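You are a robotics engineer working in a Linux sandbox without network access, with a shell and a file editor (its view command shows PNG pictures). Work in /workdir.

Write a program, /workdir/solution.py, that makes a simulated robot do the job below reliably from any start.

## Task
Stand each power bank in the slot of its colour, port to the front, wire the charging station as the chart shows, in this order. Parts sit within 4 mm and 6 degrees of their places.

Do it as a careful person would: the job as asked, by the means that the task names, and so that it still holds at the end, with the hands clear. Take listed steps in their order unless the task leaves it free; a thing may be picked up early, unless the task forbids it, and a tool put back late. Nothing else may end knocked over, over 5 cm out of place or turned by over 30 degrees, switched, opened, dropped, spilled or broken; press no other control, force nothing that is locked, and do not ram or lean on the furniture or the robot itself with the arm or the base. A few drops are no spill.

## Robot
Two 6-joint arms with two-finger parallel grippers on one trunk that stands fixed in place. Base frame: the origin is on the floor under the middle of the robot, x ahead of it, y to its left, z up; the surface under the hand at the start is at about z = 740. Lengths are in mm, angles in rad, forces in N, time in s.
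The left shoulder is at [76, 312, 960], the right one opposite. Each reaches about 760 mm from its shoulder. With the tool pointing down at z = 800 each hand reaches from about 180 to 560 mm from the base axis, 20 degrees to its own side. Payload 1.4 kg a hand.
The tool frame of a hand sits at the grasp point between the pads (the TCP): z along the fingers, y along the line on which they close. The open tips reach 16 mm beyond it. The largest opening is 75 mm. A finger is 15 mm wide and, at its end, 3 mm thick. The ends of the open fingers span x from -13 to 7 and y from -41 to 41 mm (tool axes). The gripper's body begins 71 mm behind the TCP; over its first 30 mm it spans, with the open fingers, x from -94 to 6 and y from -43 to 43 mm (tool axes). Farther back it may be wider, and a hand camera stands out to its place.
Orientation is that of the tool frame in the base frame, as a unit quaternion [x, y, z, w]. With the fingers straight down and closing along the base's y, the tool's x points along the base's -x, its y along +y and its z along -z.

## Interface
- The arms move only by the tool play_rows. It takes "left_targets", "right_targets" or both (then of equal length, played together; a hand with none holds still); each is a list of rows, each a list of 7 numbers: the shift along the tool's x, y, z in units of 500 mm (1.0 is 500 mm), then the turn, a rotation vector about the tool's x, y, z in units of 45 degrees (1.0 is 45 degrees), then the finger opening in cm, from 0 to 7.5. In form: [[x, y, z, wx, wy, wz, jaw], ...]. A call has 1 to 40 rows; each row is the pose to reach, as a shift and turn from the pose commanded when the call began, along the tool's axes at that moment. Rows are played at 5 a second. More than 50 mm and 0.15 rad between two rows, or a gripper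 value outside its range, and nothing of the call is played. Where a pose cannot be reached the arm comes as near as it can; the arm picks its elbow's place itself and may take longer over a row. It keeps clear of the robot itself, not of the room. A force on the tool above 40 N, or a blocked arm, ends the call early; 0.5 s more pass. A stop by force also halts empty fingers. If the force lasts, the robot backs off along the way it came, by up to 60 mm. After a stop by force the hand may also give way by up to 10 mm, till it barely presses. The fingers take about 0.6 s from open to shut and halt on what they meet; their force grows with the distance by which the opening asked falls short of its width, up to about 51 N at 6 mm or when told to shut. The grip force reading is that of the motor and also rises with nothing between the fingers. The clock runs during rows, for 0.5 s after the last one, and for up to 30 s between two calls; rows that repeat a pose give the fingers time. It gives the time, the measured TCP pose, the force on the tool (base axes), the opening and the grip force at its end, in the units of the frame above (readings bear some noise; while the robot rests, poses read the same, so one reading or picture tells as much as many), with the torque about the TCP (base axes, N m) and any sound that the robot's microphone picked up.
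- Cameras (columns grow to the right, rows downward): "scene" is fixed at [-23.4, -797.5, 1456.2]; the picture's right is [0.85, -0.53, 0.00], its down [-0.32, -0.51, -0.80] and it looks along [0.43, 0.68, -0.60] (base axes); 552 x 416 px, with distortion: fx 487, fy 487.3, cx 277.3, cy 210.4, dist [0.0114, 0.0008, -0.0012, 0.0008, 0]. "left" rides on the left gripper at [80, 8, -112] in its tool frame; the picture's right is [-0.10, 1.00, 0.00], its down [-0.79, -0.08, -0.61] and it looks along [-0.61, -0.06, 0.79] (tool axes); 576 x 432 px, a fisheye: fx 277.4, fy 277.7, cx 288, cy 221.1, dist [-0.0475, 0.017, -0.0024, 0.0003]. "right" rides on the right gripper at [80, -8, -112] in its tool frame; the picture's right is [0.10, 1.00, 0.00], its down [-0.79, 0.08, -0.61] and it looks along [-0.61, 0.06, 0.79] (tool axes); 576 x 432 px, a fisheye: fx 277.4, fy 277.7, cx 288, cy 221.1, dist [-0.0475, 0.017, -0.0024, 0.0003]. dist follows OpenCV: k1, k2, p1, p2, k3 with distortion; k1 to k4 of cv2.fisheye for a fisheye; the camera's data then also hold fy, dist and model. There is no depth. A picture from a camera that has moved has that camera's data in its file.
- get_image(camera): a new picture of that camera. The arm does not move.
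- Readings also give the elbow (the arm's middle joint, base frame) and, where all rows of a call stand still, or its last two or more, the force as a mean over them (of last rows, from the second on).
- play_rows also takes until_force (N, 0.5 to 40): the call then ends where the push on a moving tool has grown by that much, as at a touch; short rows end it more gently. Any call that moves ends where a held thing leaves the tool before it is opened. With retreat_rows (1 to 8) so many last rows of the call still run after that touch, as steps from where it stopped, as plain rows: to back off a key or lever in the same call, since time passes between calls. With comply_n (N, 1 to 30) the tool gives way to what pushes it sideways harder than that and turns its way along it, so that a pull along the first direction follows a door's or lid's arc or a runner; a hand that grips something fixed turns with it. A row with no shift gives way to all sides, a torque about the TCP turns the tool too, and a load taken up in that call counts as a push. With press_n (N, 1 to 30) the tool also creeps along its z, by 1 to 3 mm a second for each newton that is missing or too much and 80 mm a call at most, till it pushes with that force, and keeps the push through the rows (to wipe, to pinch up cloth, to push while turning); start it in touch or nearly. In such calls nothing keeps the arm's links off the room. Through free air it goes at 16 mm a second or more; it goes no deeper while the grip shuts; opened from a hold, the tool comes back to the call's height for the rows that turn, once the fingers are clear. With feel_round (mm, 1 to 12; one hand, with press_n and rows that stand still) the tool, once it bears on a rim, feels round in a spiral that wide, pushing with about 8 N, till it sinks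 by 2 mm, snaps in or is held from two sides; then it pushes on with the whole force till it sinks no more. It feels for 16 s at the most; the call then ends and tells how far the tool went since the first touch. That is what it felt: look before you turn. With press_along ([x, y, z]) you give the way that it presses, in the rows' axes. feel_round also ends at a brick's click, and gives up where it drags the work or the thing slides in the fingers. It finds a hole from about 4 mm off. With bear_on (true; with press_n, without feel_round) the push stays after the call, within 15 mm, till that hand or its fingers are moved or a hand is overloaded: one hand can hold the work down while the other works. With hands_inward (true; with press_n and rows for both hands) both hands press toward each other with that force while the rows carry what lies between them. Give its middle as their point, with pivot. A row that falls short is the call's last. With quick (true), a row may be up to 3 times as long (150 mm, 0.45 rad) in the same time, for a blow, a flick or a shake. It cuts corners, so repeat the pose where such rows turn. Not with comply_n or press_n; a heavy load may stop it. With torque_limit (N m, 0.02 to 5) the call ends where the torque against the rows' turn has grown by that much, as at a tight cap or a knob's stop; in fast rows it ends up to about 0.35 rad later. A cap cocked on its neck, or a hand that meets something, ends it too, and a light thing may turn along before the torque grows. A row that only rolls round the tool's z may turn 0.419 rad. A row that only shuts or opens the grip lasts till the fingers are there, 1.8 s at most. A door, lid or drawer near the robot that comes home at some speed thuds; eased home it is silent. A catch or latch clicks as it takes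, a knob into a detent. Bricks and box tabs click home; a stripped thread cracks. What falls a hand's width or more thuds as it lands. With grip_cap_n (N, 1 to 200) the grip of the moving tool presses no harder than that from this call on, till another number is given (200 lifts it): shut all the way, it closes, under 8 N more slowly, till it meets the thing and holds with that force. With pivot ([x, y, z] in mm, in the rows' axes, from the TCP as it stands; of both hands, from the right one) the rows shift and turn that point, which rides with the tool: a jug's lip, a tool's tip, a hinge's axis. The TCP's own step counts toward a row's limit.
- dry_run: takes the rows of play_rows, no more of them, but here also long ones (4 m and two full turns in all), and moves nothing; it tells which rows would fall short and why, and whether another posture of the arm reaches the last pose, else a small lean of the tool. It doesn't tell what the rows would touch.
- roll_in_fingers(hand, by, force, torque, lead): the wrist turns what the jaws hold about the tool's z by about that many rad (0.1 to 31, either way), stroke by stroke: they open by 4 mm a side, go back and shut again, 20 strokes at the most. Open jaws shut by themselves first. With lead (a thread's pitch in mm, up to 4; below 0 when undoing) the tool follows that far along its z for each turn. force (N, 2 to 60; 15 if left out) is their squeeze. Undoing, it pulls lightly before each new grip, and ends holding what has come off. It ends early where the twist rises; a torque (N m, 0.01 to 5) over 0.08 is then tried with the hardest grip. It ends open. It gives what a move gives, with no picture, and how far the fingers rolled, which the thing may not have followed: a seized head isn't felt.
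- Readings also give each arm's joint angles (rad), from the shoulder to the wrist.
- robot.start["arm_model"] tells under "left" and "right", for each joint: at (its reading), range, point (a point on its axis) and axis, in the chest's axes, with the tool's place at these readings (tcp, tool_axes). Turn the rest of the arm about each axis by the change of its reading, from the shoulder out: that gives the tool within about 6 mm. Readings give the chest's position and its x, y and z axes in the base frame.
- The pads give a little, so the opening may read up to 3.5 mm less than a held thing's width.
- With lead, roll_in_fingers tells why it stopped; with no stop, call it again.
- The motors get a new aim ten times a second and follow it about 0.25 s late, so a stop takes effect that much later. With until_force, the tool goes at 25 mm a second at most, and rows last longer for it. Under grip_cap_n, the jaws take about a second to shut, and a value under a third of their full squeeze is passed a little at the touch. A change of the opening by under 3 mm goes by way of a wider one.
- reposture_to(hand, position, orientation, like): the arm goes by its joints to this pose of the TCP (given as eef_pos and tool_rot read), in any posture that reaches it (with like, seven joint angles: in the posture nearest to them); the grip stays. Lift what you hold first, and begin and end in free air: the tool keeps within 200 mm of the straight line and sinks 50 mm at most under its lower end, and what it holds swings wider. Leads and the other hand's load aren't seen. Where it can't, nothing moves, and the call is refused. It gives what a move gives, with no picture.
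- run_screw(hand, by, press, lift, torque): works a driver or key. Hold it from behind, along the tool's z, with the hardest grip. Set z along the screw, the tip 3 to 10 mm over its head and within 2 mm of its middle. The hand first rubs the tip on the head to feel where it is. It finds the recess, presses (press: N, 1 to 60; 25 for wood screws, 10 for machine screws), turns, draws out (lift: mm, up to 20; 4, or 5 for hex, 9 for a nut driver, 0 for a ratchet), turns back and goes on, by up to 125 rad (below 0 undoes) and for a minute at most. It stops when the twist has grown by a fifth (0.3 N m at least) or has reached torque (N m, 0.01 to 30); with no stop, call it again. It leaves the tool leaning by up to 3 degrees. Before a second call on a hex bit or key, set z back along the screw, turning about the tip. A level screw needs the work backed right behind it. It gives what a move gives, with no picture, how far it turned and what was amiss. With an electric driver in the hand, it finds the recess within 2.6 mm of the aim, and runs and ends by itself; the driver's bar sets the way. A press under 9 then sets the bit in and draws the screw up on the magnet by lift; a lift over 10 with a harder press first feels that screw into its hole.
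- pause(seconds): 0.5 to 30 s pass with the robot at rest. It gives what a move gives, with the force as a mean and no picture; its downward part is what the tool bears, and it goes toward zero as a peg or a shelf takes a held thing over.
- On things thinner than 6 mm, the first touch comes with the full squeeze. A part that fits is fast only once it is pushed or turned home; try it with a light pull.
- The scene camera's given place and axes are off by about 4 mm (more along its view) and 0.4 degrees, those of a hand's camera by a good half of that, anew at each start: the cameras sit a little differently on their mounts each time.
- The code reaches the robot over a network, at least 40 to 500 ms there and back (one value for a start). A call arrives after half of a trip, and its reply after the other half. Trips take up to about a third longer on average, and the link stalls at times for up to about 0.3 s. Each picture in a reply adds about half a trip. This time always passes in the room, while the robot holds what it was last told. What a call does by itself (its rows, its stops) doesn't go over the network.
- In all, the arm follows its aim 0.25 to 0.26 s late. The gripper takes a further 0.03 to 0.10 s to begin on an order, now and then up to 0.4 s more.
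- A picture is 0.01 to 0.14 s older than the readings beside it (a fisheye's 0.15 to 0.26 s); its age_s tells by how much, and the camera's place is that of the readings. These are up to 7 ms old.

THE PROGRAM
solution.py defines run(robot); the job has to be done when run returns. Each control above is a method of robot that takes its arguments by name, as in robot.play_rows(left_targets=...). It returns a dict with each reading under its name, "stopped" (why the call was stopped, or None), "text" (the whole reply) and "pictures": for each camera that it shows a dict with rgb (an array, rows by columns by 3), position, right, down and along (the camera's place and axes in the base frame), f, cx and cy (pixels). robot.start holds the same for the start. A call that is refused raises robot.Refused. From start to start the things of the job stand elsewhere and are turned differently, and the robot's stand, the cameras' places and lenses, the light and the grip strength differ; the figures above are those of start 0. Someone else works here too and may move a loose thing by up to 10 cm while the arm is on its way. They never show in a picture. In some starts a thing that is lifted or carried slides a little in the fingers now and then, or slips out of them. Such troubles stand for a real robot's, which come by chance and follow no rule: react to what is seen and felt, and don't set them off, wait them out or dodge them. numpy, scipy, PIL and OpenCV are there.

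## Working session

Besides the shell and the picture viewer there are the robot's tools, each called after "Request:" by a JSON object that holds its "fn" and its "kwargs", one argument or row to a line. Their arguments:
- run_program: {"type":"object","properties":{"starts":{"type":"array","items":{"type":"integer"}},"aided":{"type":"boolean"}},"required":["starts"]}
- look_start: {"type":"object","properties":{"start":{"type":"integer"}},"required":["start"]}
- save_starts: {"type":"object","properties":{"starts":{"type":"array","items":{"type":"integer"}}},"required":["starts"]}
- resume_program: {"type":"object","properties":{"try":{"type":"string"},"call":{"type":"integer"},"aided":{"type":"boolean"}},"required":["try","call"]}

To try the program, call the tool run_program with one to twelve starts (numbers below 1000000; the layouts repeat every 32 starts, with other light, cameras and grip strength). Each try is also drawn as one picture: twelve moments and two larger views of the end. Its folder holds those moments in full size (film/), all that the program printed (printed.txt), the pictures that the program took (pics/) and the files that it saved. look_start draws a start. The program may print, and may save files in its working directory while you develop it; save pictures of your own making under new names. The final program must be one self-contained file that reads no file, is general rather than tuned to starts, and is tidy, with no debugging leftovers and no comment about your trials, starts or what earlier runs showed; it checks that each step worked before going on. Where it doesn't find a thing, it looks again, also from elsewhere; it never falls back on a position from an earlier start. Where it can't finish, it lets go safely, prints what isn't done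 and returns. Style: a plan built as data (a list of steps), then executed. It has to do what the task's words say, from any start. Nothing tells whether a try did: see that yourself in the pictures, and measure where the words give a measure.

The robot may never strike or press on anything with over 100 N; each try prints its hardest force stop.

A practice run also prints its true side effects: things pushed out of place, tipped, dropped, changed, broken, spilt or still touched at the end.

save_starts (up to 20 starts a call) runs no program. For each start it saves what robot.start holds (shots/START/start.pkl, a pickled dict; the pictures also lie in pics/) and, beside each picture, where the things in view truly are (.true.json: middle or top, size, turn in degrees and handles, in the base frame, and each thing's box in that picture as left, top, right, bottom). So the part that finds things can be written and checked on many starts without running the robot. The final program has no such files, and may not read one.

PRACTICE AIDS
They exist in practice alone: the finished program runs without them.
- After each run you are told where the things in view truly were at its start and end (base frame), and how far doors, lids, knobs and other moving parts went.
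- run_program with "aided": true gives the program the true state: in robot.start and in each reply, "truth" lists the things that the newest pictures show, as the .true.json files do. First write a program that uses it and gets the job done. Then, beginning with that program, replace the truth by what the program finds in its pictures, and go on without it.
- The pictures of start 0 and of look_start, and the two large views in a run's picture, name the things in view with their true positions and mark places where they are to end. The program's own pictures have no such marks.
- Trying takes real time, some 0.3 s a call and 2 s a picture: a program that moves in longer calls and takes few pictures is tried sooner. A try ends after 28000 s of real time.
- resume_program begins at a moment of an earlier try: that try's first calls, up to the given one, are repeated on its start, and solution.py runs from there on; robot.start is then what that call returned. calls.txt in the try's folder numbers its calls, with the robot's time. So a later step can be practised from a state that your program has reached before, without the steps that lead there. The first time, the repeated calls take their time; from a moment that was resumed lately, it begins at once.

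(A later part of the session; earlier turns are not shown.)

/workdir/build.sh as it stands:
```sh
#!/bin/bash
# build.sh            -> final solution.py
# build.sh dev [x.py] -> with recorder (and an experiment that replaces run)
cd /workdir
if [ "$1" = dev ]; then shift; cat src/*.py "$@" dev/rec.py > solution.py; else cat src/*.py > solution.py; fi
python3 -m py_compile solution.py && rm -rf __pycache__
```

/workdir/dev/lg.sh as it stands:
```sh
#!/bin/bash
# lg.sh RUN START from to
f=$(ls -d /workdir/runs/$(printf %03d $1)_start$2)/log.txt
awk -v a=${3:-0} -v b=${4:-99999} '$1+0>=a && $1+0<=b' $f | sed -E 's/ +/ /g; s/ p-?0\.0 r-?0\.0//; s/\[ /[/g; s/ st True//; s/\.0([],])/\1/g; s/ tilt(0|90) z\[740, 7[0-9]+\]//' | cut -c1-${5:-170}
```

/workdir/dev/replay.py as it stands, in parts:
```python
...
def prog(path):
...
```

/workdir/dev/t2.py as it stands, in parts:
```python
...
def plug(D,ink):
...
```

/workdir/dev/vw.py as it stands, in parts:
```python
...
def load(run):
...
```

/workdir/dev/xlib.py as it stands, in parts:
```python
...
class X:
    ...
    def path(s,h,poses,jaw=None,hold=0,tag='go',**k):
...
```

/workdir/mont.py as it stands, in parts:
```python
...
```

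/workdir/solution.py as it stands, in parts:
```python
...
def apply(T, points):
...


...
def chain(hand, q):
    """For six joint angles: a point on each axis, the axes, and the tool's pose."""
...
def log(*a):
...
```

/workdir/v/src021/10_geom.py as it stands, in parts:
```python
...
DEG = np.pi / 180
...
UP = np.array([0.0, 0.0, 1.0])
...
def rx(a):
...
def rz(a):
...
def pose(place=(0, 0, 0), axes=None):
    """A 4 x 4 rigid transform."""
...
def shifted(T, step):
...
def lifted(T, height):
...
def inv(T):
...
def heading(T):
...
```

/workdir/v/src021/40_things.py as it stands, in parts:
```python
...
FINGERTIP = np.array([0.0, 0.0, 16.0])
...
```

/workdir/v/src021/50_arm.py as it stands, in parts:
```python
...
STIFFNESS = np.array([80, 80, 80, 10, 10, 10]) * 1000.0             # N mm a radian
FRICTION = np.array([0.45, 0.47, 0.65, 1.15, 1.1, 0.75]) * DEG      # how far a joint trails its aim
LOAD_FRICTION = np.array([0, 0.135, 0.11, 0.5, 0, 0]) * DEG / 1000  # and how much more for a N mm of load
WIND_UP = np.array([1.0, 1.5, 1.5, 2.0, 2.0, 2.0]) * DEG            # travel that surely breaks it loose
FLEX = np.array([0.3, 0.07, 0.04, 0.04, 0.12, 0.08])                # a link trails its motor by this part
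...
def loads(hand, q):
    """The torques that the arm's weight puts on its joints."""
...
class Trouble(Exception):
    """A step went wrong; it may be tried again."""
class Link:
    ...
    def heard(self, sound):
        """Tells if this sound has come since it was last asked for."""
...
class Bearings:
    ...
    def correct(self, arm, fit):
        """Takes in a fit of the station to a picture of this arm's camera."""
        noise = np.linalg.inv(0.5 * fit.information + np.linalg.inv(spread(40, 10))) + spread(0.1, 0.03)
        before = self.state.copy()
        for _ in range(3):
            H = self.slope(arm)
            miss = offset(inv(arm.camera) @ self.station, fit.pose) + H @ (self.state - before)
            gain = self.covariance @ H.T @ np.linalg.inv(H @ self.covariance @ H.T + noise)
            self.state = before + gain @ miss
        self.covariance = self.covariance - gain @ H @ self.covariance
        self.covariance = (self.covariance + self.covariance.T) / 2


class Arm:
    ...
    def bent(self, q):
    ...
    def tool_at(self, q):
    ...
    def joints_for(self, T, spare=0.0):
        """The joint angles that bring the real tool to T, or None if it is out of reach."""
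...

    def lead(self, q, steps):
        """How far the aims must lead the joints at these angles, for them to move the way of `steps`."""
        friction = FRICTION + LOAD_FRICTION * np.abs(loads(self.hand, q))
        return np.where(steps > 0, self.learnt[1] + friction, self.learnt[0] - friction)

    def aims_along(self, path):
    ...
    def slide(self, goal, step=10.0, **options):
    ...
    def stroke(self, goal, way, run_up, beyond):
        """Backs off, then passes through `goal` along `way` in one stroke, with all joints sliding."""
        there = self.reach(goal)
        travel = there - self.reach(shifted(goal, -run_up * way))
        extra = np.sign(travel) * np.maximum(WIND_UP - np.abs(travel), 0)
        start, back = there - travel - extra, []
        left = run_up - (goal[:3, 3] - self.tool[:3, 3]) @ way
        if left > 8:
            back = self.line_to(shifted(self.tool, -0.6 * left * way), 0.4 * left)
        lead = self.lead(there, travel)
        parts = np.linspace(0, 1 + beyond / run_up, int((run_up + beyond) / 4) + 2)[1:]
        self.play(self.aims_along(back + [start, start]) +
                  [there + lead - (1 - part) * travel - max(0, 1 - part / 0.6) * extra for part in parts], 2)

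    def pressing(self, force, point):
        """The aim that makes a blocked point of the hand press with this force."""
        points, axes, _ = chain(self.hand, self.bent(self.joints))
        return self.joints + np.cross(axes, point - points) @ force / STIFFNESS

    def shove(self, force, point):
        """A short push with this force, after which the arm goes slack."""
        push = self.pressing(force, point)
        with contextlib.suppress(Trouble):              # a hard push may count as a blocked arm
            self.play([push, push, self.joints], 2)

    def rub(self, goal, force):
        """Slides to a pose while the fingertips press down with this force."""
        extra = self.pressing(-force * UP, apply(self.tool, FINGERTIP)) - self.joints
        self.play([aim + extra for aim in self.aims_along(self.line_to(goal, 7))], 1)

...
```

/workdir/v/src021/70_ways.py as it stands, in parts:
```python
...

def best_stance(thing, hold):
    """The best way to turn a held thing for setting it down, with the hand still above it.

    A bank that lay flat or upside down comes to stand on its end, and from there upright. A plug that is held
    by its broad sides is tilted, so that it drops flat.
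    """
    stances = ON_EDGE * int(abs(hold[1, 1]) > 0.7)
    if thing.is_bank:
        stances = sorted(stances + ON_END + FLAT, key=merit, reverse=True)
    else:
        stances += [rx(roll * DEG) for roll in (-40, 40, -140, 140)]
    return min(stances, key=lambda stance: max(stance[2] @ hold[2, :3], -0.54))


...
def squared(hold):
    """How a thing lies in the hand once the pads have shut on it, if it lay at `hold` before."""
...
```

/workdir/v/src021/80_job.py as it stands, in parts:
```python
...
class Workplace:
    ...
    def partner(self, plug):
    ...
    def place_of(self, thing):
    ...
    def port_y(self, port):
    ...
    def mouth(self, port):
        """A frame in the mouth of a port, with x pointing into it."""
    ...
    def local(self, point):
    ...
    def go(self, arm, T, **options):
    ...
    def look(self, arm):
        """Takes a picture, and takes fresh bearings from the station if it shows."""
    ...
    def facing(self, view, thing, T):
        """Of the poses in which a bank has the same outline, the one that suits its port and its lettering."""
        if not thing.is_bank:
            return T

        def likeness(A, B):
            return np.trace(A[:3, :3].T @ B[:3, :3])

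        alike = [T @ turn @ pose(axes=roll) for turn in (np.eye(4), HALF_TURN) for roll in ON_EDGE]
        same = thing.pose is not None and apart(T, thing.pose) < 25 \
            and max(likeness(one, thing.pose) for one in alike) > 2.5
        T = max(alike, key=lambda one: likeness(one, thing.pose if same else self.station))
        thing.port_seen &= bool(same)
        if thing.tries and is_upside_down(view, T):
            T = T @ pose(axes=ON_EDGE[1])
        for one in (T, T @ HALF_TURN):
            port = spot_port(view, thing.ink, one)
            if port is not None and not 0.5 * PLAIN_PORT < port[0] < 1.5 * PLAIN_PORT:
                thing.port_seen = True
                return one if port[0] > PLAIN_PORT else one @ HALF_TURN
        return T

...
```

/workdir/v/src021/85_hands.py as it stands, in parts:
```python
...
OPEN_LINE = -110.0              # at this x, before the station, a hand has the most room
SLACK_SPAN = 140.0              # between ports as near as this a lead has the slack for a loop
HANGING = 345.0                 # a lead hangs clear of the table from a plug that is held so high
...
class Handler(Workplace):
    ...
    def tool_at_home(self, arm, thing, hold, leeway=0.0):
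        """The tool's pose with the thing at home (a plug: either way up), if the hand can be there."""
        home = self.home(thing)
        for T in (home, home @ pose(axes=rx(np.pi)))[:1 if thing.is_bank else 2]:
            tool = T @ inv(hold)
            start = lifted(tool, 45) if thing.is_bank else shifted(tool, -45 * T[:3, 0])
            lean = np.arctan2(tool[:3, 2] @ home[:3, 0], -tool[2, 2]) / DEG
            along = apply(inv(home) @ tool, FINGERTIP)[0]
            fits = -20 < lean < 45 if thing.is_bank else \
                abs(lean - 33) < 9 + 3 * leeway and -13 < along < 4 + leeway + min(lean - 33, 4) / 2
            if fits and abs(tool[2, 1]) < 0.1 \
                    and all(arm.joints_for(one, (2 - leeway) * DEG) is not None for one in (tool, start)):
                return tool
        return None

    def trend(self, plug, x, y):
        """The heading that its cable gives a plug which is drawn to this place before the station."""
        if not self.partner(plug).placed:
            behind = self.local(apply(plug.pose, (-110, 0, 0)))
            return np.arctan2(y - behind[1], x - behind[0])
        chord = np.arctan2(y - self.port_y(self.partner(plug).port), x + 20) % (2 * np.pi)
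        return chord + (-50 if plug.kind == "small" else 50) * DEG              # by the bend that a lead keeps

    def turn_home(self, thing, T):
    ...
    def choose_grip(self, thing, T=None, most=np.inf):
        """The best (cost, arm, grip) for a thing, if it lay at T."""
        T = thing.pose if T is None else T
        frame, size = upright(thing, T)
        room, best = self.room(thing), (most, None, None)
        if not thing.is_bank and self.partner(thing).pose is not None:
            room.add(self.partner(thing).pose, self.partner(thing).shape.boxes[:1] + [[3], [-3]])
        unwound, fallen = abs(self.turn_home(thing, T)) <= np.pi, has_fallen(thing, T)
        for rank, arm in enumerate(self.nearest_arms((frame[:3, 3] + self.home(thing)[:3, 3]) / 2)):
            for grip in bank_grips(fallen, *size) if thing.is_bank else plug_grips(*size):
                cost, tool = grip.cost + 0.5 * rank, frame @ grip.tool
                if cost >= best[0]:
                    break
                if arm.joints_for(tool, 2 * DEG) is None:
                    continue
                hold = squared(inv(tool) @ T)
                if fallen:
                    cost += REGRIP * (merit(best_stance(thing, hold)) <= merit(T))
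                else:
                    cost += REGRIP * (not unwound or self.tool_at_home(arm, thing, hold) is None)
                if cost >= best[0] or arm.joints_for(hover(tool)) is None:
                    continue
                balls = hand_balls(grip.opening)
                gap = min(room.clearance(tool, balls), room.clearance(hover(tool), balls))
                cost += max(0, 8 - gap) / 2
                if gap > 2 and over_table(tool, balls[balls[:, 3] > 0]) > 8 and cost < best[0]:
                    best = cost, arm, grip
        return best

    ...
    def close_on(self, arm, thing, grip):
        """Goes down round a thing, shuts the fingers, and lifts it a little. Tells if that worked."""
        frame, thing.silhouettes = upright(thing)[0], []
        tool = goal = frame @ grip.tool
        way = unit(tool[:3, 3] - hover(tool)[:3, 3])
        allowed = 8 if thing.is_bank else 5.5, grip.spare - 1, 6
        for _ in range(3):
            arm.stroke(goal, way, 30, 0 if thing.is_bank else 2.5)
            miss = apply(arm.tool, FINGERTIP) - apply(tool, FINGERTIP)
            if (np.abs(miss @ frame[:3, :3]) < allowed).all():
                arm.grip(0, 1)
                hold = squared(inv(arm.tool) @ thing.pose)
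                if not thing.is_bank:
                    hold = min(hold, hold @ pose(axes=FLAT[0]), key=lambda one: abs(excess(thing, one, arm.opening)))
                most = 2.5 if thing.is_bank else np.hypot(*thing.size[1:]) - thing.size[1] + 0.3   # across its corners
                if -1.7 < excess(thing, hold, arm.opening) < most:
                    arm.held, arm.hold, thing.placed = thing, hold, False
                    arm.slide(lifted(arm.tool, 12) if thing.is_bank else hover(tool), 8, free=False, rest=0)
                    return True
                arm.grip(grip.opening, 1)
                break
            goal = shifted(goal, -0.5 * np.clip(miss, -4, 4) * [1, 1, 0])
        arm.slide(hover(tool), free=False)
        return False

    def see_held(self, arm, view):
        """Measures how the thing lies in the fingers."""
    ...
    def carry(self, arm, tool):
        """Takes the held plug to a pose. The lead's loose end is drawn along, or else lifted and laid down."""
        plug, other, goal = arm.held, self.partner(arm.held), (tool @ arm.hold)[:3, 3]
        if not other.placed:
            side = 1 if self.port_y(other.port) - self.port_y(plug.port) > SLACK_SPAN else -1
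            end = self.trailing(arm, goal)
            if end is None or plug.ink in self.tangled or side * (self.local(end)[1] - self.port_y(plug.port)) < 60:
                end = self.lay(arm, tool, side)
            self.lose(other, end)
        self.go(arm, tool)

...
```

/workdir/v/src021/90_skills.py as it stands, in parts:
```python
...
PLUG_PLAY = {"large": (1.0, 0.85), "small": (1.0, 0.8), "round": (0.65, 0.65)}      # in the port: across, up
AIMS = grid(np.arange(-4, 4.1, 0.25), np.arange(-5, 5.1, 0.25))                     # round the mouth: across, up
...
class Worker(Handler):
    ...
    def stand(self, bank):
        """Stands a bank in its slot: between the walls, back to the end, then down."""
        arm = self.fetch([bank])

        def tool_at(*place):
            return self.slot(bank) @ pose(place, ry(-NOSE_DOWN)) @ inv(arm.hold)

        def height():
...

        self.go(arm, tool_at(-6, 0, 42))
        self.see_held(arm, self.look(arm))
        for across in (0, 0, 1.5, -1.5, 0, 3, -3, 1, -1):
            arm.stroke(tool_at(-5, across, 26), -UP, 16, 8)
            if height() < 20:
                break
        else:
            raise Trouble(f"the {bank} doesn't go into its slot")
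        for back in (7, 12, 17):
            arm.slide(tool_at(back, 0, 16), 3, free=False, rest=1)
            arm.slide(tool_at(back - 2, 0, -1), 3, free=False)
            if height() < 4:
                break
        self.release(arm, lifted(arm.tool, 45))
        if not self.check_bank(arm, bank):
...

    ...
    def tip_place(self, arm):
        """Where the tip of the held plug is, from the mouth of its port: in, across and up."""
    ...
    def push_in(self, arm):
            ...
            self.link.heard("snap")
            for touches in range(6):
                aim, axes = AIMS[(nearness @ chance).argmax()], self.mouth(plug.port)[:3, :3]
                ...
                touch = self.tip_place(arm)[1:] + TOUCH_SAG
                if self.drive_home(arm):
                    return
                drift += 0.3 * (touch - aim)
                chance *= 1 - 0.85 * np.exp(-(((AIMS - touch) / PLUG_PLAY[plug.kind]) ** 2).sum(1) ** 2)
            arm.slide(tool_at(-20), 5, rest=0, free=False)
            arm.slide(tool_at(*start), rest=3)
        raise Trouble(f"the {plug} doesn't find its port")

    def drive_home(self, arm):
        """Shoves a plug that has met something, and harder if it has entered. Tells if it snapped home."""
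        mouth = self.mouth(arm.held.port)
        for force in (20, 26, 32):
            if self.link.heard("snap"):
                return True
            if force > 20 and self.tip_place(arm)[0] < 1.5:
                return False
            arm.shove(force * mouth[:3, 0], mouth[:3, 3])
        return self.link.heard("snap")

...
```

```bash
cd /workdir && python3 - <<'E'
import glob,re,numpy as np
np.set_printoptions(precision=1,suppress=True,linewidth=200)
V=[];fits=[]
for d in sorted(glob.glob('runs/0[12][089 12]_start*')):
    if int(d[5:8])<18: continue
    L=open(d+'/log.txt').read().split('\n'); bank=False; held=False; row=[]
    for l in L:
        if '===' in l: bank='stand' in l; held=False; ink=l.split()[-2]
        if bank and 'see_held' in l:
            held=True; m=re.search(r'see_held (\w+) fit ([\d.]+)/(\d+) change \[(.*)\]',l); fits.append((ink,m[1],float(m[2]),[float(x) for x in m[4].split()]))
        elif bank and held and 'stroke miss' in l:
            v=[float(x) for x in l.split('[')[1].split(']')[0].split()]; V.append(v); row.append(v)
        elif 'release' in l or 'close_on' in l: held=False
    print(d[5:],' '.join(f'{v[0]:.0f},{v[1]:.1f},{v[2]:.0f}' for v in row[:9]))
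V=np.array(V); ok=V[:,2]<-6; print(ok.sum(),len(V),V[ok].mean(0),V[ok].std(0))
for ink in('red','green','blue'): print(ink,np.array(sorted(f[2]*100 for f in fits if f[0]==ink)).astype(int))
E
cd dev; python3 - <<'E'
import pickle,glob,numpy as np,sys
sys.path.insert(0,'/workdir'); from replay import prog
m=prog('/workdir/solution.py'); np.set_printoptions(precision=2,suppress=True,linewidth=200)
rows=[]
for f in sorted(glob.glob('../v/plays_*')):
    for r in pickle.load(open(f,'rb')):
        if r['ok'] and r['rest'] and r['stack'][-2:]==['move','follow'] and len(r['aims'])>5:
            st=np.diff(r['aims'],axis=0)[-5:]; steady=(st*st[-1]>0).all(0)&(np.abs(st.sum(0))>m.WIND_UP)
            fr=m.FRICTION+m.LOAD_FRICTION*np.abs(r['loads']); s=np.sign(st[-1])
            res=np.degrees(r['aims'][-1]-r['m1']-s*fr)
            pts,ax,T=m.chain(r['hand'],r['m1']); tq=np.cross(ax,m.apply(T,[0,0,20])-pts)[:,2]/m.STIFFNESS
            rows.append((f[11:-4],r['hand'],r['held']=='bank',np.where(steady,res,np.nan),s,np.degrees(tq),r['loads']/1000))
for j in range(6):
    for held in (False,True):
        for s in(-1,1):
            R=[r for r in rows if r[2]==held and r[4][j]==s and np.isfinite(r[3][j])]
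            if R: print(j,held,s,len(R),np.mean([r[3][j] for r in R]).round(2),np.std([r[3][j] for r in R]).round(2),'per N',np.mean([r[5][j] for r in R]).round(2))
E
```

```text
018_start13 -6,-0.6,-14 -5,-0.9,-13 -5,-0.3,-13
018_start16 -8,-0.8,-15 -6,-1.2,-15 -5,-0.9,-14
019_start33 -6,-1.4,-15 -5,-0.9,-14
019_start36 -6,-1.2,-15 -6,-1.9,-14
019_start39 -86,22.8,-6 -7,-1.8,-14 -9,-0.0,-17 -7,-0.8,-17
019_start42 -6,-1.4,-14 -6,-0.3,-14
020_start36 -8,-0.4,-13 -7,1.0,-3 -8,-1.9,-15 -6,-2.4,-13
020_start37 -6,-0.1,-14 -6,-0.2,-14
020_start39 -6,1.5,-2 -7,1.3,-2 -6,-0.1,-3 -10,0.0,-16 -8,-1.0,-15 -7,-0.8,-15
020_start51 -7,-0.9,-13 -6,-1.2,-15 -6,-0.4,-0 -8,0.5,-15
020_start55 -9,-0.9,-14 -8,-1.0,-14 -8,-1.9,-15
020_start60 -6,-1.2,-14 -5,-0.7,-13 -6,-1.3,-14
021_start1 -5,-1.1,-12 -4,-0.5,-11 -5,0.7,-12
021_start10 -8,-0.0,-12 -6,-0.6,-11 -6,-1.7,-11
021_start3 -4,-0.5,-12 -5,-0.3,-12 -4,-0.4,-12
021_start5 -7,2.9,-2 -6,2.1,-2 -7,0.1,-2 -6,0.6,-14 -5,-0.5,-11 -5,-0.1,-13
021_start6 -7,-2.1,-12 -5,-1.9,-12 -5,-0.9,-12
021_start9 -6,-1.4,-13 -6,-0.8,-14 -5,-1.4,-12
022_start36 -8,-0.7,-14 -7,-1.8,-14 -4,0.7,1 -6,0.3,1 -7,-3.2,-12
022_start37 -6,0.5,-13 -6,-1.0,-12 -6,-0.3,-13
022_start4 -5,1.4,-2 -8,1.5,-3 -7,-0.4,-3 -6,0.9,-15 -8,-1.2,-14 -6,-1.8,-15 -6,-1.9,-14
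022_start51 -6,-1.7,-2 -6,-1.6,-2 -5,-3.0,-2 -8,0.1,-2 -8,-1.5,-2 -6,-4.2,-2 -8,0.5,-3 -7,-2.2,-2 -8,-0.6,-2
022_start55 -10,-0.9,-14 -7,1.6,-1 -9,1.4,-1 -8,-0.5,-1 -8,0.5,-14 -8,-1.0,-15
022_start60 -6,-1.3,-15 -5,-0.9,-14 -6,-1.5,-14
70 95 [ -7.4  -0.6 -13.5] [9.5 2.9 1.6]
red [23 34 44 56 60 60 61 62 64 64 65 65 66 67 67 69 70 72 72 74 74 74 74 74 75 76 77 77 78 78 81 86 86 87 87 89 89 92 94 94 95 95 95 96 97 98]
green [ 40  56  60  62  64  65  66  67  67  67  71  72  72  72  74  78  78  78  79  82  82  84  88  89  92  93  93  95  96  96  96  97  98  98  99 100]
blue [37 48 49 50 51 53 54 56 59 59 61 63 63 64 64 65 66 67 67 67 67 68 69 70 71 73 73 74 75 77 77 82 84 84 86 86 89 91 91 95 97 98 98 98 98 99 99 99 99]
0 False -1 357 0.02 0.1 per N 0.0
0 False 1 329 -0.02 0.1 per N 0.0
0 True -1 5 0.01 0.04 per N 0.0
0 True 1 1 -0.03 0.0 per N 0.0
1 False -1 282 -0.27 0.16 per N -0.26
1 False 1 468 -0.32 0.22 per N -0.3
1 True -1 4 -1.03 0.18 per N -0.34
1 True 1 47 -0.83 0.26 per N -0.3
2 False -1 378 -0.02 0.44 per N -0.19
2 False 1 373 -0.29 0.24 per N -0.19
2 True -1 1 -0.37 0.0 per N -0.13
2 True 1 32 -0.65 0.32 per N -0.18
3 False -1 389 0.16 0.29 per N -0.35
3 False 1 346 -0.14 0.3 per N -0.1
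3 True -1 53 -0.18 0.5 per N -0.16
3 True 1 1 0.03 0.0 per N 0.16
4 False -1 290 0.07 0.17 per N -0.1
4 False 1 295 -0.07 0.16 per N 0.11
4 True -1 2 0.16 0.12 per N -0.03
4 True 1 1 -0.24 0.0 per N -0.04
5 False -1 359 -0.1 0.16 per N -0.0
5 False 1 351 0.09 0.16 per N 0.0
5 True -1 3 -0.17 0.14 per N 0.01
5 True 1 2 -0.08 0.02 per N -0.01
```

```bash
cd /workdir && python3 dev/pv.py 22_51 3 1 - 21 26 39 52 71 92
```

```text
(no output)
```

View /workdir/v/a.png

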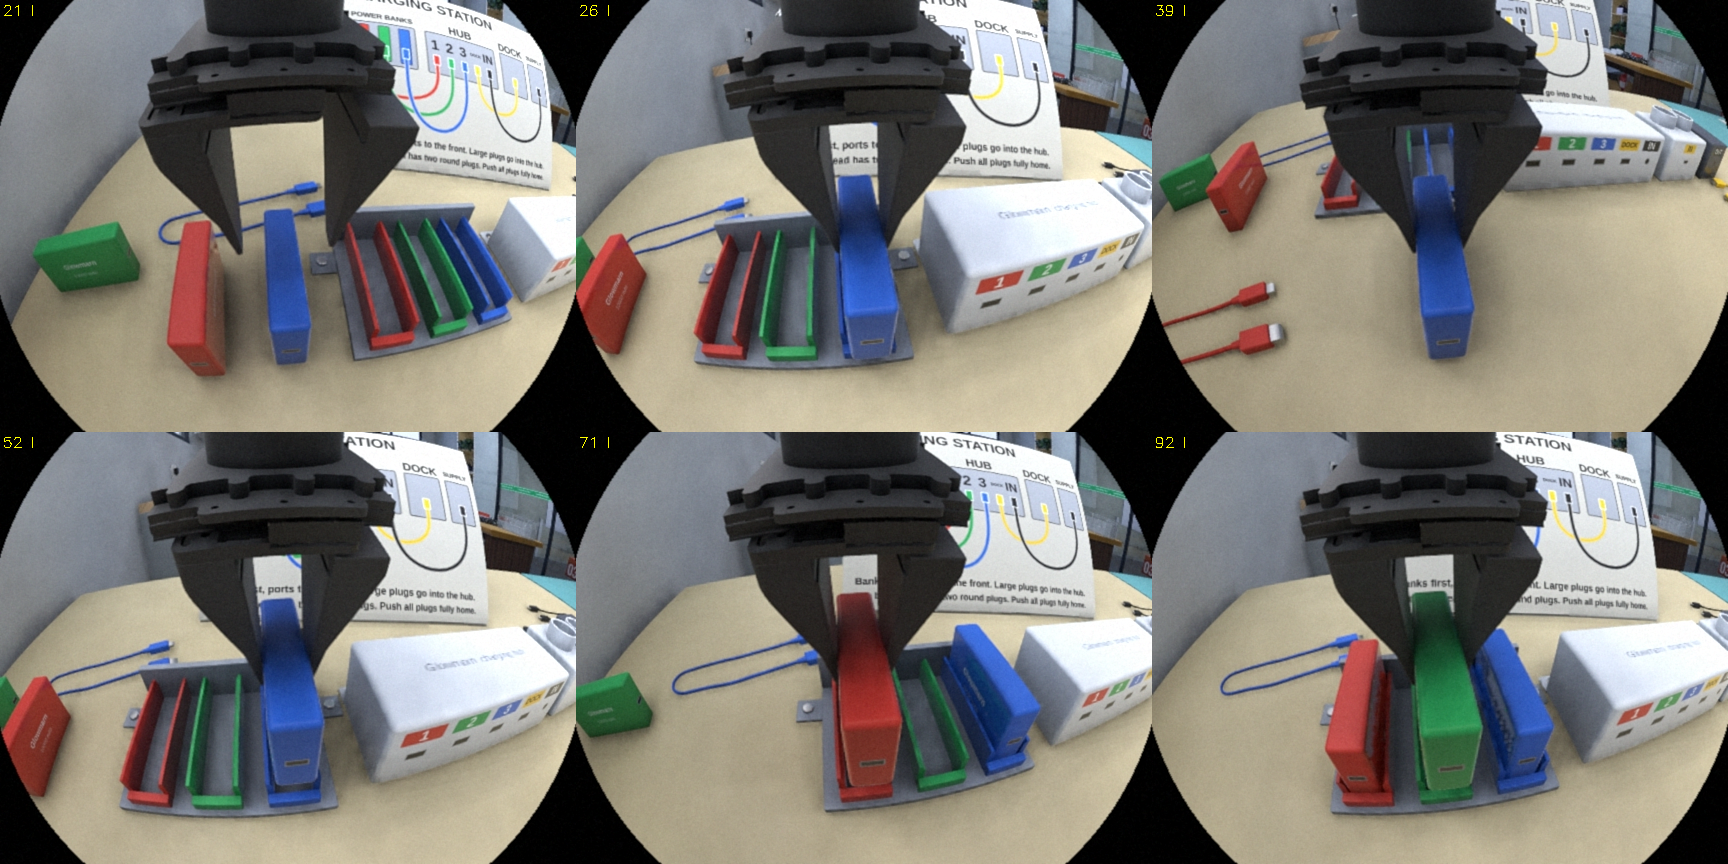

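```bash
cd /workdir/dev; cat > fr4.py <<'E'
import pickle,glob,numpy as np,sys
sys.path.insert(0,'/workdir'); from replay import prog
m=prog('/workdir/solution.py'); np.set_printoptions(precision=2,suppress=True,linewidth=200)
rows=[]
for f in sorted(glob.glob('../v/plays_*')):
    for r in pickle.load(open(f,'rb')):
        if r['ok'] and r['rest'] and r['stack'][-2:]==['move','follow'] and len(r['aims'])>5:
            st=np.diff(r['aims'],axis=0)[-5:]; steady=(st*st[-1]>0).all(0)&(np.abs(st.sum(0))>m.WIND_UP)
            s=np.sign(st[-1]); lag=np.degrees(r['aims'][-1]-r['m1'])
            pts,ax,T=m.chain(r['hand'],r['m1']); tq=np.cross(ax,m.apply(T,[0,0,20])-pts)[:,2]/m.STIFFNESS
            rows.append(dict(run=f[11:-4],hand=r['hand'],bank=r['held']=='bank',lag=np.where(steady,lag,np.nan),s=s,tq=np.degrees(tq),L=r['loads']/1000,v=np.degrees(st[-3]),q=np.degrees(r['m1'])))
for j in (1,2,3):
    R=[r for r in rows if np.isfinite(r['lag'][j])]
    y=np.array([r['lag'][j] for r in R]); s=np.array([r['s'][j] for r in R]); L=np.array([r['L'][j] for r in R]); b=np.array([r['bank'] for r in R]); tq=np.array([r['tq'][j] for r in R]); v=np.array([r['v'][j] for r in R])
    for name,X in (('base',np.c_[s,s*abs(L),b*tq]),('+L',np.c_[s,s*abs(L),b*tq,L]),('+1',np.c_[s,s*abs(L),b*tq,L,1+0*L]),('+v',np.c_[s,s*abs(L),b*tq,L,1+0*L,v])):
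        c=np.linalg.lstsq(X,y,rcond=None)[0]; res=y-X@c; print(j,name,c.round(3),res.std().round(3))
    X=np.c_[s,s*abs(L),b*tq,L]; c=np.linalg.lstsq(X,y,rcond=None)[0]; res=y-X@c
    g=np.array([r['run']+r['hand'][0] for r in R]); out=[];r2=[];r3=[]
    for k in sorted(set(g)):
        i=g==k
        if i.sum()>12:
            A=np.c_[s[i]*(c[0]+c[1]*abs(L[i])),L[i]]; d=np.linalg.lstsq(A,res[i],rcond=None)[0]; r2+=list(res[i]-A@d); out.append(f'{k}:{d[0]:.2f},{d[1]:.3f}')
            A=np.c_[s[i]>0,s[i]<0]*1.; d=np.linalg.lstsq(A,res[i],rcond=None)[0]; r3+=list(res[i]-A@d)
    print('  per run scale',np.std(r2).round(3),'offsets',np.std(r3).round(3),' '.join(out))
    for lo,hi in ((0,.3),(.3,.6),(.6,2),(2,3),(3,4),(4,5),(5,7),(7,9),(9,11),(11,12),(12,13),(13,15)):
        for sg in(-1,1):
            i=(abs(L)>=lo)&(abs(L)<hi)&(s==sg)&~b
            if i.sum()>3: print(f'  [{lo},{hi}){sg}: n{i.sum()} {y[i].mean():.2f}±{y[i].std():.2f}',end='')
    print()
E
python3 fr4.py
```

```text
1 base [0.89 0.08 2.34] 0.238
1 +L [ 0.51  0.13  1.74 -0.03] 0.197
1 +1 [ 0.51  0.13  1.75 -0.02 -0.1 ] 0.196
1 +v [ 0.48  0.13  1.71 -0.02 -0.08  0.03] 0.195
  per run scale 0.182 offsets 0.183 18_13l:0.04,0.004 18_13r:0.00,0.004 18_16l:0.01,-0.003 18_16r:-0.04,0.002 20_36l:-0.03,-0.005 20_36r:-0.05,-0.001 20_39l:0.04,0.005 20_39r:0.01,-0.003 20_51l:0.06,-0.006 20_60l:0.03,-0.000 21_1l:0.01,0.006 21_3l:0.04,-0.007 22_36l:0.01,-0.000 22_36r:-0.03,-0.004 22_37l:-0.06,0.000 22_37r:-0.04,0.002 22_4l:0.00,0.004 22_4r:0.03,-0.006 22_51l:0.05,0.001 22_51r:0.03,-0.015 22_55l:-0.05,0.001 22_55r:-0.03,0.009 22_60l:0.03,-0.010 22_60r:-0.10,0.015
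  [3,4)-1: n19 -1.12±0.11  [4,5)-1: n20 -1.24±0.20  [4,5)1: n10 0.96±0.18  [5,7)-1: n81 -1.55±0.15  [5,7)1: n56 1.06±0.15  [7,9)-1: n102 -1.83±0.17  [7,9)1: n113 1.28±0.15  [9,11)-1: n39 -2.12±0.18  [9,11)1: n123 1.51±0.20  [11,12)-1: n16 -2.33±0.19  [11,12)1: n82 1.72±0.20  [12,13)-1: n4 -2.25±0.32  [12,13)1: n62 1.72±0.30  [13,15)1: n22 1.84±0.46
2 base [0.33 0.15 2.94] 0.356
2 +L [ 0.66  0.08  2.07 -0.03] 0.352
2 +1 [ 0.67  0.08  2.07 -0.03 -0.03] 0.352
2 +v [ 0.76  0.03  2.08 -0.02 -0.06  0.09] 0.345
  per run scale 0.329 offsets 0.329 18_13l:0.01,-0.007 18_13r:-0.02,-0.004 18_16l:0.02,-0.009 18_16r:-0.07,0.001 20_36l:-0.11,0.020 20_36r:-0.15,0.028 20_39l:0.04,-0.012 20_39r:-0.06,0.009 20_51l:0.00,0.011 20_60l:0.06,-0.018 21_1l:0.17,-0.028 21_3l:0.00,0.018 22_36l:0.03,-0.011 22_36r:-0.14,0.022 22_37l:0.05,-0.003 22_37r:-0.10,-0.002 22_4l:-0.01,-0.012 22_4r:0.00,0.003 22_51l:0.07,-0.011 22_51r:-0.14,0.022 22_55l:0.03,0.026 22_55r:0.20,-0.015 22_60l:-0.03,0.034 22_60r:0.14,-0.062
  [3,4)-1: n7 -0.97±0.26  [3,4)1: n62 0.79±0.18  [4,5)-1: n196 -1.20±0.33  [4,5)1: n211 0.89±0.22  [5,7)-1: n174 -1.24±0.54  [5,7)1: n98 0.86±0.30
3 base [1.06 0.34 1.5 ] 0.308
3 +L [ 1.08  0.28  1.44 -0.07] 0.307
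3 +1 [ 1.08  0.27  1.44 -0.09  0.01] 0.307
3 +v [ 1.02  0.24  1.35 -0.08  0.01  0.04] 0.305
  per run scale 0.261 offsets 0.26 18_13l:0.11,0.049 18_13r:0.02,-0.016 18_16l:-0.17,0.135 18_16r:-0.06,0.055 20_36l:-0.14,-0.002 20_36r:-0.10,-0.021 20_39l:0.28,0.042 20_39r:0.03,0.103 20_51l:-0.11,-0.096 20_60l:0.20,-0.006 21_1l:0.23,0.167 21_3l:0.15,-0.094 22_36l:-0.05,0.146 22_36r:-0.19,-0.387 22_37l:-0.05,-0.012 22_37r:-0.01,-0.133 22_4l:-0.13,0.061 22_4r:-0.05,0.017 22_51l:-0.01,-0.014 22_51r:-0.19,0.115 22_55l:0.04,-0.212 22_55r:-0.05,0.070 22_60l:0.13,-0.123 22_60r:0.02,0.917
  [0,0.3)-1: n123 -1.08±0.23  [0,0.3)1: n240 1.13±0.29  [0.3,0.6)-1: n122 -1.23±0.26  [0.3,0.6)1: n89 1.18±0.29  [0.6,2)-1: n144 -1.37±0.35  [0.6,2)1: n17 1.21±0.35
```

```bash
cd /workdir && dev/lg.sh 22 36 198 212 150 | grep -v "look \["; for s in 39 55 36; do dev/lg.sh 20 $s | grep -E -B5 "TROUBLE" | grep -E -B5 "slid|reach|short" | grep -v "look \[" | cut -c1-150| head -24; echo; done
```

```text
 198 480 === connect blue small plug blue bank
 200 484 found blue small plug [-150.6 229.2 3.8] h84.9 265 turn -85 | true small [358, 188, 744] h85
 203 494 see_again True [-151.2 233.3 4.3] h84.3 fit 0.97/46 | true small [358, 188, 744] h85
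 203 494 close_on right blue small plug [347. 197.4 743.7] yaw86 lean-33 roll-0 open 27 cost 0.0
 204 498 stroke miss [1.3 0.5 2.8] F [-5.1, -8.9, 3.9]
 205 499 shut 11.8
 206 501 holding 11.8 hold [-4. 0. 0.3] h0.0 p33.8 r-0.0
 208 507 see_held True fit 1.00/16 change [2.9 -0. 0.8 0. -2. -0. ] open 11.8
 208 507 TROUBLE in push_in : the blue small plug has slid in the fingers
 208 507 recover
 209 509 shut 11.8
 209 509 rest blue small plug [-148. 52. 4.5] h75.0 [355.9 17.9 746.3] yaw77 lean-32 roll-0
 211 516 release blue small plug [-148.4 52. 2.8] h75.3 p0.1 r0.2
```

```bash
cd /workdir && cp -r src v/src022 && python3 - <<'E'
import sys
sys.path.insert(0,'/workdir/dev'); from ed import *
# arm
sub('50','''FRICTION = np.array([0.45, 0.47, 0.65, 1.15, 1.1, 0.75]) * DEG      # how far a joint trails its aim
LOAD_FRICTION = np.array([0, 0.135, 0.11, 0.5, 0, 0]) * DEG / 1000  # and how much more for a N mm of load
''','''FRICTION = np.array([0.43, 0.5, 0.66, 1.08, 1.05, 0.83]) * DEG      # how far a joint trails its aim
LOAD_FRICTION = np.array([0, 0.13, 0.08, 0.3, 0, 0]) * DEG / 1000   # and how much more for a N mm of load
DROOP = np.array([0, 0.03, 0.03, 0.07, 0, 0]) * DEG / 1000          # how far its motor gives way to that load
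BANK_WEIGHT = 1.9
''')
sub('50','''        friction = FRICTION + LOAD_FRICTION * np.abs(loads(self.hand, q))
        return np.where(steps > 0, self.learnt[1] + friction, self.learnt[0] - friction)
''','''        load = loads(self.hand, q)
        friction = FRICTION + LOAD_FRICTION * np.abs(load)
        lead = np.where(steps > 0, self.learnt[1] + friction, self.learnt[0] - friction) - DROOP * load
        if self.held is not None and self.held.is_bank:
            lead += self.strain(q, BANK_WEIGHT * UP, self.hold[:3, 3])
        return lead
''')
sub('50','''    def lead(self, q, steps):
''','''    def strain(self, q, force, point):
        """How far the aims must lead the joints at these angles, for a point in the tool's frame to press so."""
        points, axes, tool = chain(self.hand, self.bent(q))
        return np.cross(axes, apply(tool, point) - points) @ force / STIFFNESS

    def lead(self, q, steps):
''')
sub('50','''    def pressing(self, force, point):
        """The aim that makes a blocked point of the hand press with this force."""
        points, axes, _ = chain(self.hand, self.bent(self.joints))
        return self.joints + np.cross(axes, point - points) @ force / STIFFNESS

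''','')
sub('50','''        push = self.pressing(force, point)
''','''        push = self.joints + self.strain(self.joints, force, apply(inv(self.tool), point))
''')
sub('50','''        extra = self.pressing(-force * UP, apply(self.tool, FINGERTIP)) - self.joints
''','''        extra = self.strain(self.joints, -force * UP, FINGERTIP)
''')
sub('50','''extra = np.sign(travel) * np.maximum''','''extra = np.where(travel > 0, 1, -1) * np.maximum''')
# ways
sub('70','''def best_stance(thing, hold):''','''def best_stance(thing, hold):''')
sub('70','''    by its broad sides is tilted, so that it drops flat.
''','''    by its broad sides is tilted, one way and then the other, so that it drops flat.
''')
sub('70','''        stances += [rx(roll * DEG) for roll in (-40, 40, -140, 140)]
    return min(stances, key=lambda stance: max(stance[2] @ hold[2, :3], -0.54))
''','''        stances += [rx(roll * DEG) for roll in (-40, 40, -140, 140)[::(-1) ** len(thing.tries)]]
    return min(stances, key=lambda stance: max(stance[2] @ hold[2, :3], -0.54 if thing.is_bank else -0.4))
''')
# hands
sub('85','''            start = lifted(tool, 45) if thing.is_bank else shifted(tool, -45 * T[:3, 0])
''','''            start = lifted(tool, 48) if thing.is_bank else shifted(tool, -45 * T[:3, 0])
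            end = shifted(tool, (9 - 6 * leeway) * T[:3, 0])
''')
sub('85','''is not None for one in (tool, start)):''','''is not None for one in (start, end)):''')
sub('85','''        chord = np.arctan2(y - self.port_y(self.partner(plug).port), x + 20) % (2 * np.pi)
        return chord + (-50 if plug.kind == "small" else 50) * DEG              # by the bend that a lead keeps
''','''        anchor = self.port_y(self.partner(plug).port)
        chord = np.arctan2(y - anchor, x + 20) % (2 * np.pi)
        return chord + np.sign(anchor - self.port_y(plug.port)) * 50 * DEG      # the lead bows toward the port
''')
sub('85','''                if arm.joints_for(tool, 2 * DEG) is None:
                    continue
                hold = squared(inv(tool) @ T)
''','''                q = arm.joints_for(tool, 2 * DEG)
                if q is None:
                    continue
                cost += max(0, 50 - q[2] / DEG) / 15            # a stretched arm aims badly
                hold = squared(inv(tool) @ T)
''')
sub('85','''< 1.5 + thing.is_bank \\''','''< (2.5 if thing.is_bank else 0.8) \\''')
sub('85','''                if not thing.is_bank:
                    hold = min(hold,''','''                if thing.kind in ("large", "small"):
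                    hold = min(hold,''')
sub('85','''            goal = shifted(goal, -0.5 * np.clip(miss, -4, 4) * [1, 1, 0])
''','''            corrected = shifted(goal, -0.5 * np.clip(miss, -4, 4) * [1, 1, 0])
            goal = goal if arm.joints_for(corrected) is None else corrected
''')
sub('85','''        """Takes the held plug to a pose. The lead's loose end is drawn along, or else lifted and laid down."""
''','''        """Takes the held plug to a pose, and its lead's loose end to the side of that end's port.

        The end is drawn along if it lies on that side already; else the lead is lifted and laid down.
        """
''')
sub('85','''            if end is None or plug.ink in self.tangled or side * (self.local(end)[1] - self.port_y(plug.port)) < 60:
''','''            if end is None or plug.ink in self.tangled or side * (self.local(end)[1] - self.port_y(plug.port)) < 60 \\
                    or side * (self.place_of(other) - plug.pose[:3, 3]) @ rz(heading(plug.pose))[:, 1] < 0:
''')
sub('85','''            if arm.joints_for(tool, 2 * DEG) is None:
                continue
            cost = costs[i]''','''            if T[0, 3] < NEAREST or arm.joints_for(tool, 2 * DEG) is None:
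                continue
            cost = costs[i]''')
sub('85','''SLACK_SPAN = 140.0 ''','''NEAREST = 320.0                 # nothing is set down nearer to the robot
SLACK_SPAN = 140.0 ''')
# skills
sub('90','''        self.go(arm, tool_at(-6, 0, 42))
        self.see_held(arm, self.look(arm))
        for across in (0, 0, 1.5, -1.5, 0, 3, -3, 1, -1):
            arm.stroke(tool_at(-5, across, 26), -UP, 16, 8)
            if height() < 20:
                break
        else:
            raise Trouble(f"the {bank} doesn't go into its slot")
        for back in (7, 12, 17):
            arm.slide(tool_at(back, 0, 16), 3, free=False, rest=1)
            arm.slide(tool_at(back - 2, 0, -1), 3, free=False)
            if height() < 4:
                break
''','''        for across in (0, 0, -1.5, 1.5, -3, 3):
            self.go(arm, tool_at(-55, 0, 52))
            self.see_held(arm, self.look(arm))
            arm.slide(tool_at(-7, across, 48), 10)
            self.look(arm)
            arm.stroke(tool_at(-7, across, 26), -UP, 22, 11)
            if height() < 19.5:
                break
        else:
            raise Trouble(f"the {bank} doesn't go into its slot")
        for back in (2, 6, 10):
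            arm.slide(tool_at(back, 0, 14), 3, free=False, rest=1)
            arm.slide(tool_at(back - 1, 0, -4), 3, free=False)
            if height() < 4:
                break
''')
sub('90','''        for _ in range(3):
            self.see_held(arm, self.look(arm))
            arm.slide(tool_at(-22), 9, rest=3)
''','''        for _ in range(3):
            measured = self.see_held(arm, self.look(arm))
            arm.slide(tool_at(-22), 9, rest=3)
''')
sub('90','''            for touches in range(6):''','''            for touches in range(6 if measured else 3):''')
sub('90','''                if self.drive_home(arm):
                    return
                drift += 0.3 * (touch - aim)
                chance *= 1 - 0.85 * np.exp(-(((AIMS - touch) / PLUG_PLAY[plug.kind]) ** 2).sum(1) ** 2)
            arm.slide(tool_at(-20), 5, rest=0, free=False)
            arm.slide(tool_at(*start), rest=3)
''','''                if (np.abs(touch - aim) < 4).all() and self.drive_home(arm) or self.link.heard("snap"):
                    return
                drift += np.clip(np.abs(touch - aim) / 6, 0.3, 0.7) * (touch - aim)
                chance *= 1 - 0.85 * np.exp(-(((AIMS - touch) / PLUG_PLAY[plug.kind]) ** 2).sum(1) ** 2)
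            arm.slide(tool_at(-20), 5, rest=0, free=False)
            arm.slide(tool_at(*start), rest=3)
            if not measured:
                break
''')
sub('90','''        mouth = self.mouth(arm.held.port)
        for force in (20, 26, 32):
            if self.link.heard("snap"):
                return True
            if force > 20 and self.tip_place(arm)[0] < 1.5:
                return False
''','''        mouth, before = self.mouth(arm.held.port), self.tip_place(arm)
        for force in (20, 26, 32):
            if self.link.heard("snap"):
                return True
            tip = self.tip_place(arm)
            if force > 20 and (tip[0] < 1.5 or np.linalg.norm((tip - before)[1:]) > 5):
                return False
''')
E
grep -n "pressing" src/*.py dev/rec.py dev/x2[01].py; ./build.sh dev; awk 'length>120{print FILENAME": "FNR}' src/*.py; grep -h -A3 "TOUCH" runs/0{18,20,22}*/log.txt | grep -E "TOUCH|AFTER" | python3 -c "
import sys,re,numpy as np
D=[]
for l in sys.stdin:
    v=np.array([float(x) for x in l.split('[')[1].split(']')[0].split()])
    if 'TOUCH' in l: t=v; t[2]=float(l.split(']')[1])
    elif 'True' in l: D.append(np.r_[t,v-t])
D=np.array(D); np.set_printoptions(precision=1,suppress=True); print(len(D),np.percentile(D,[0,2,10,50,90,98,100],axis=0))"
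```

```text
112 [[-5.6 -2.8 -4.8  2.3 -2.2 -1.6]
 [-2.3 -2.6 -3.6  3.6 -2.1 -1.1]
 [-0.6 -1.4 -1.9  4.6 -1.  -0.5]
 [ 0.7 -0.2 -0.7  6.7  0.1  0.3]
 [ 2.4  0.9  0.1  9.3  1.4  3.1]
 [ 3.   1.6  0.7 11.2  2.2  3.9]
 [ 3.4  3.7  1.4 14.3  2.9  5.5]]
```

```bash
cd /workdir && ls && wc -l src/* && ls runs | tail -20
```

```text
build.sh
dev
mont.py
old
pics
runs
shots
solution.py
src
start0
v
    14 src/00_head.py
    98 src/10_geom.py
    84 src/20_picture.py
   173 src/30_shape.py
   172 src/40_things.py
   335 src/50_arm.py
   309 src/60_sight.py
   180 src/70_ways.py
   361 src/80_job.py
   411 src/85_hands.py
   218 src/90_skills.py
    91 src/99_plan.py
  2446 total
019_start39
019_start42
020_start36
020_start37
020_start39
020_start51
020_start55
020_start60
021_start1
021_start10
021_start3
021_start5
021_start6
021_start9
022_start36
022_start37
022_start4
022_start51
022_start55
022_start60
```

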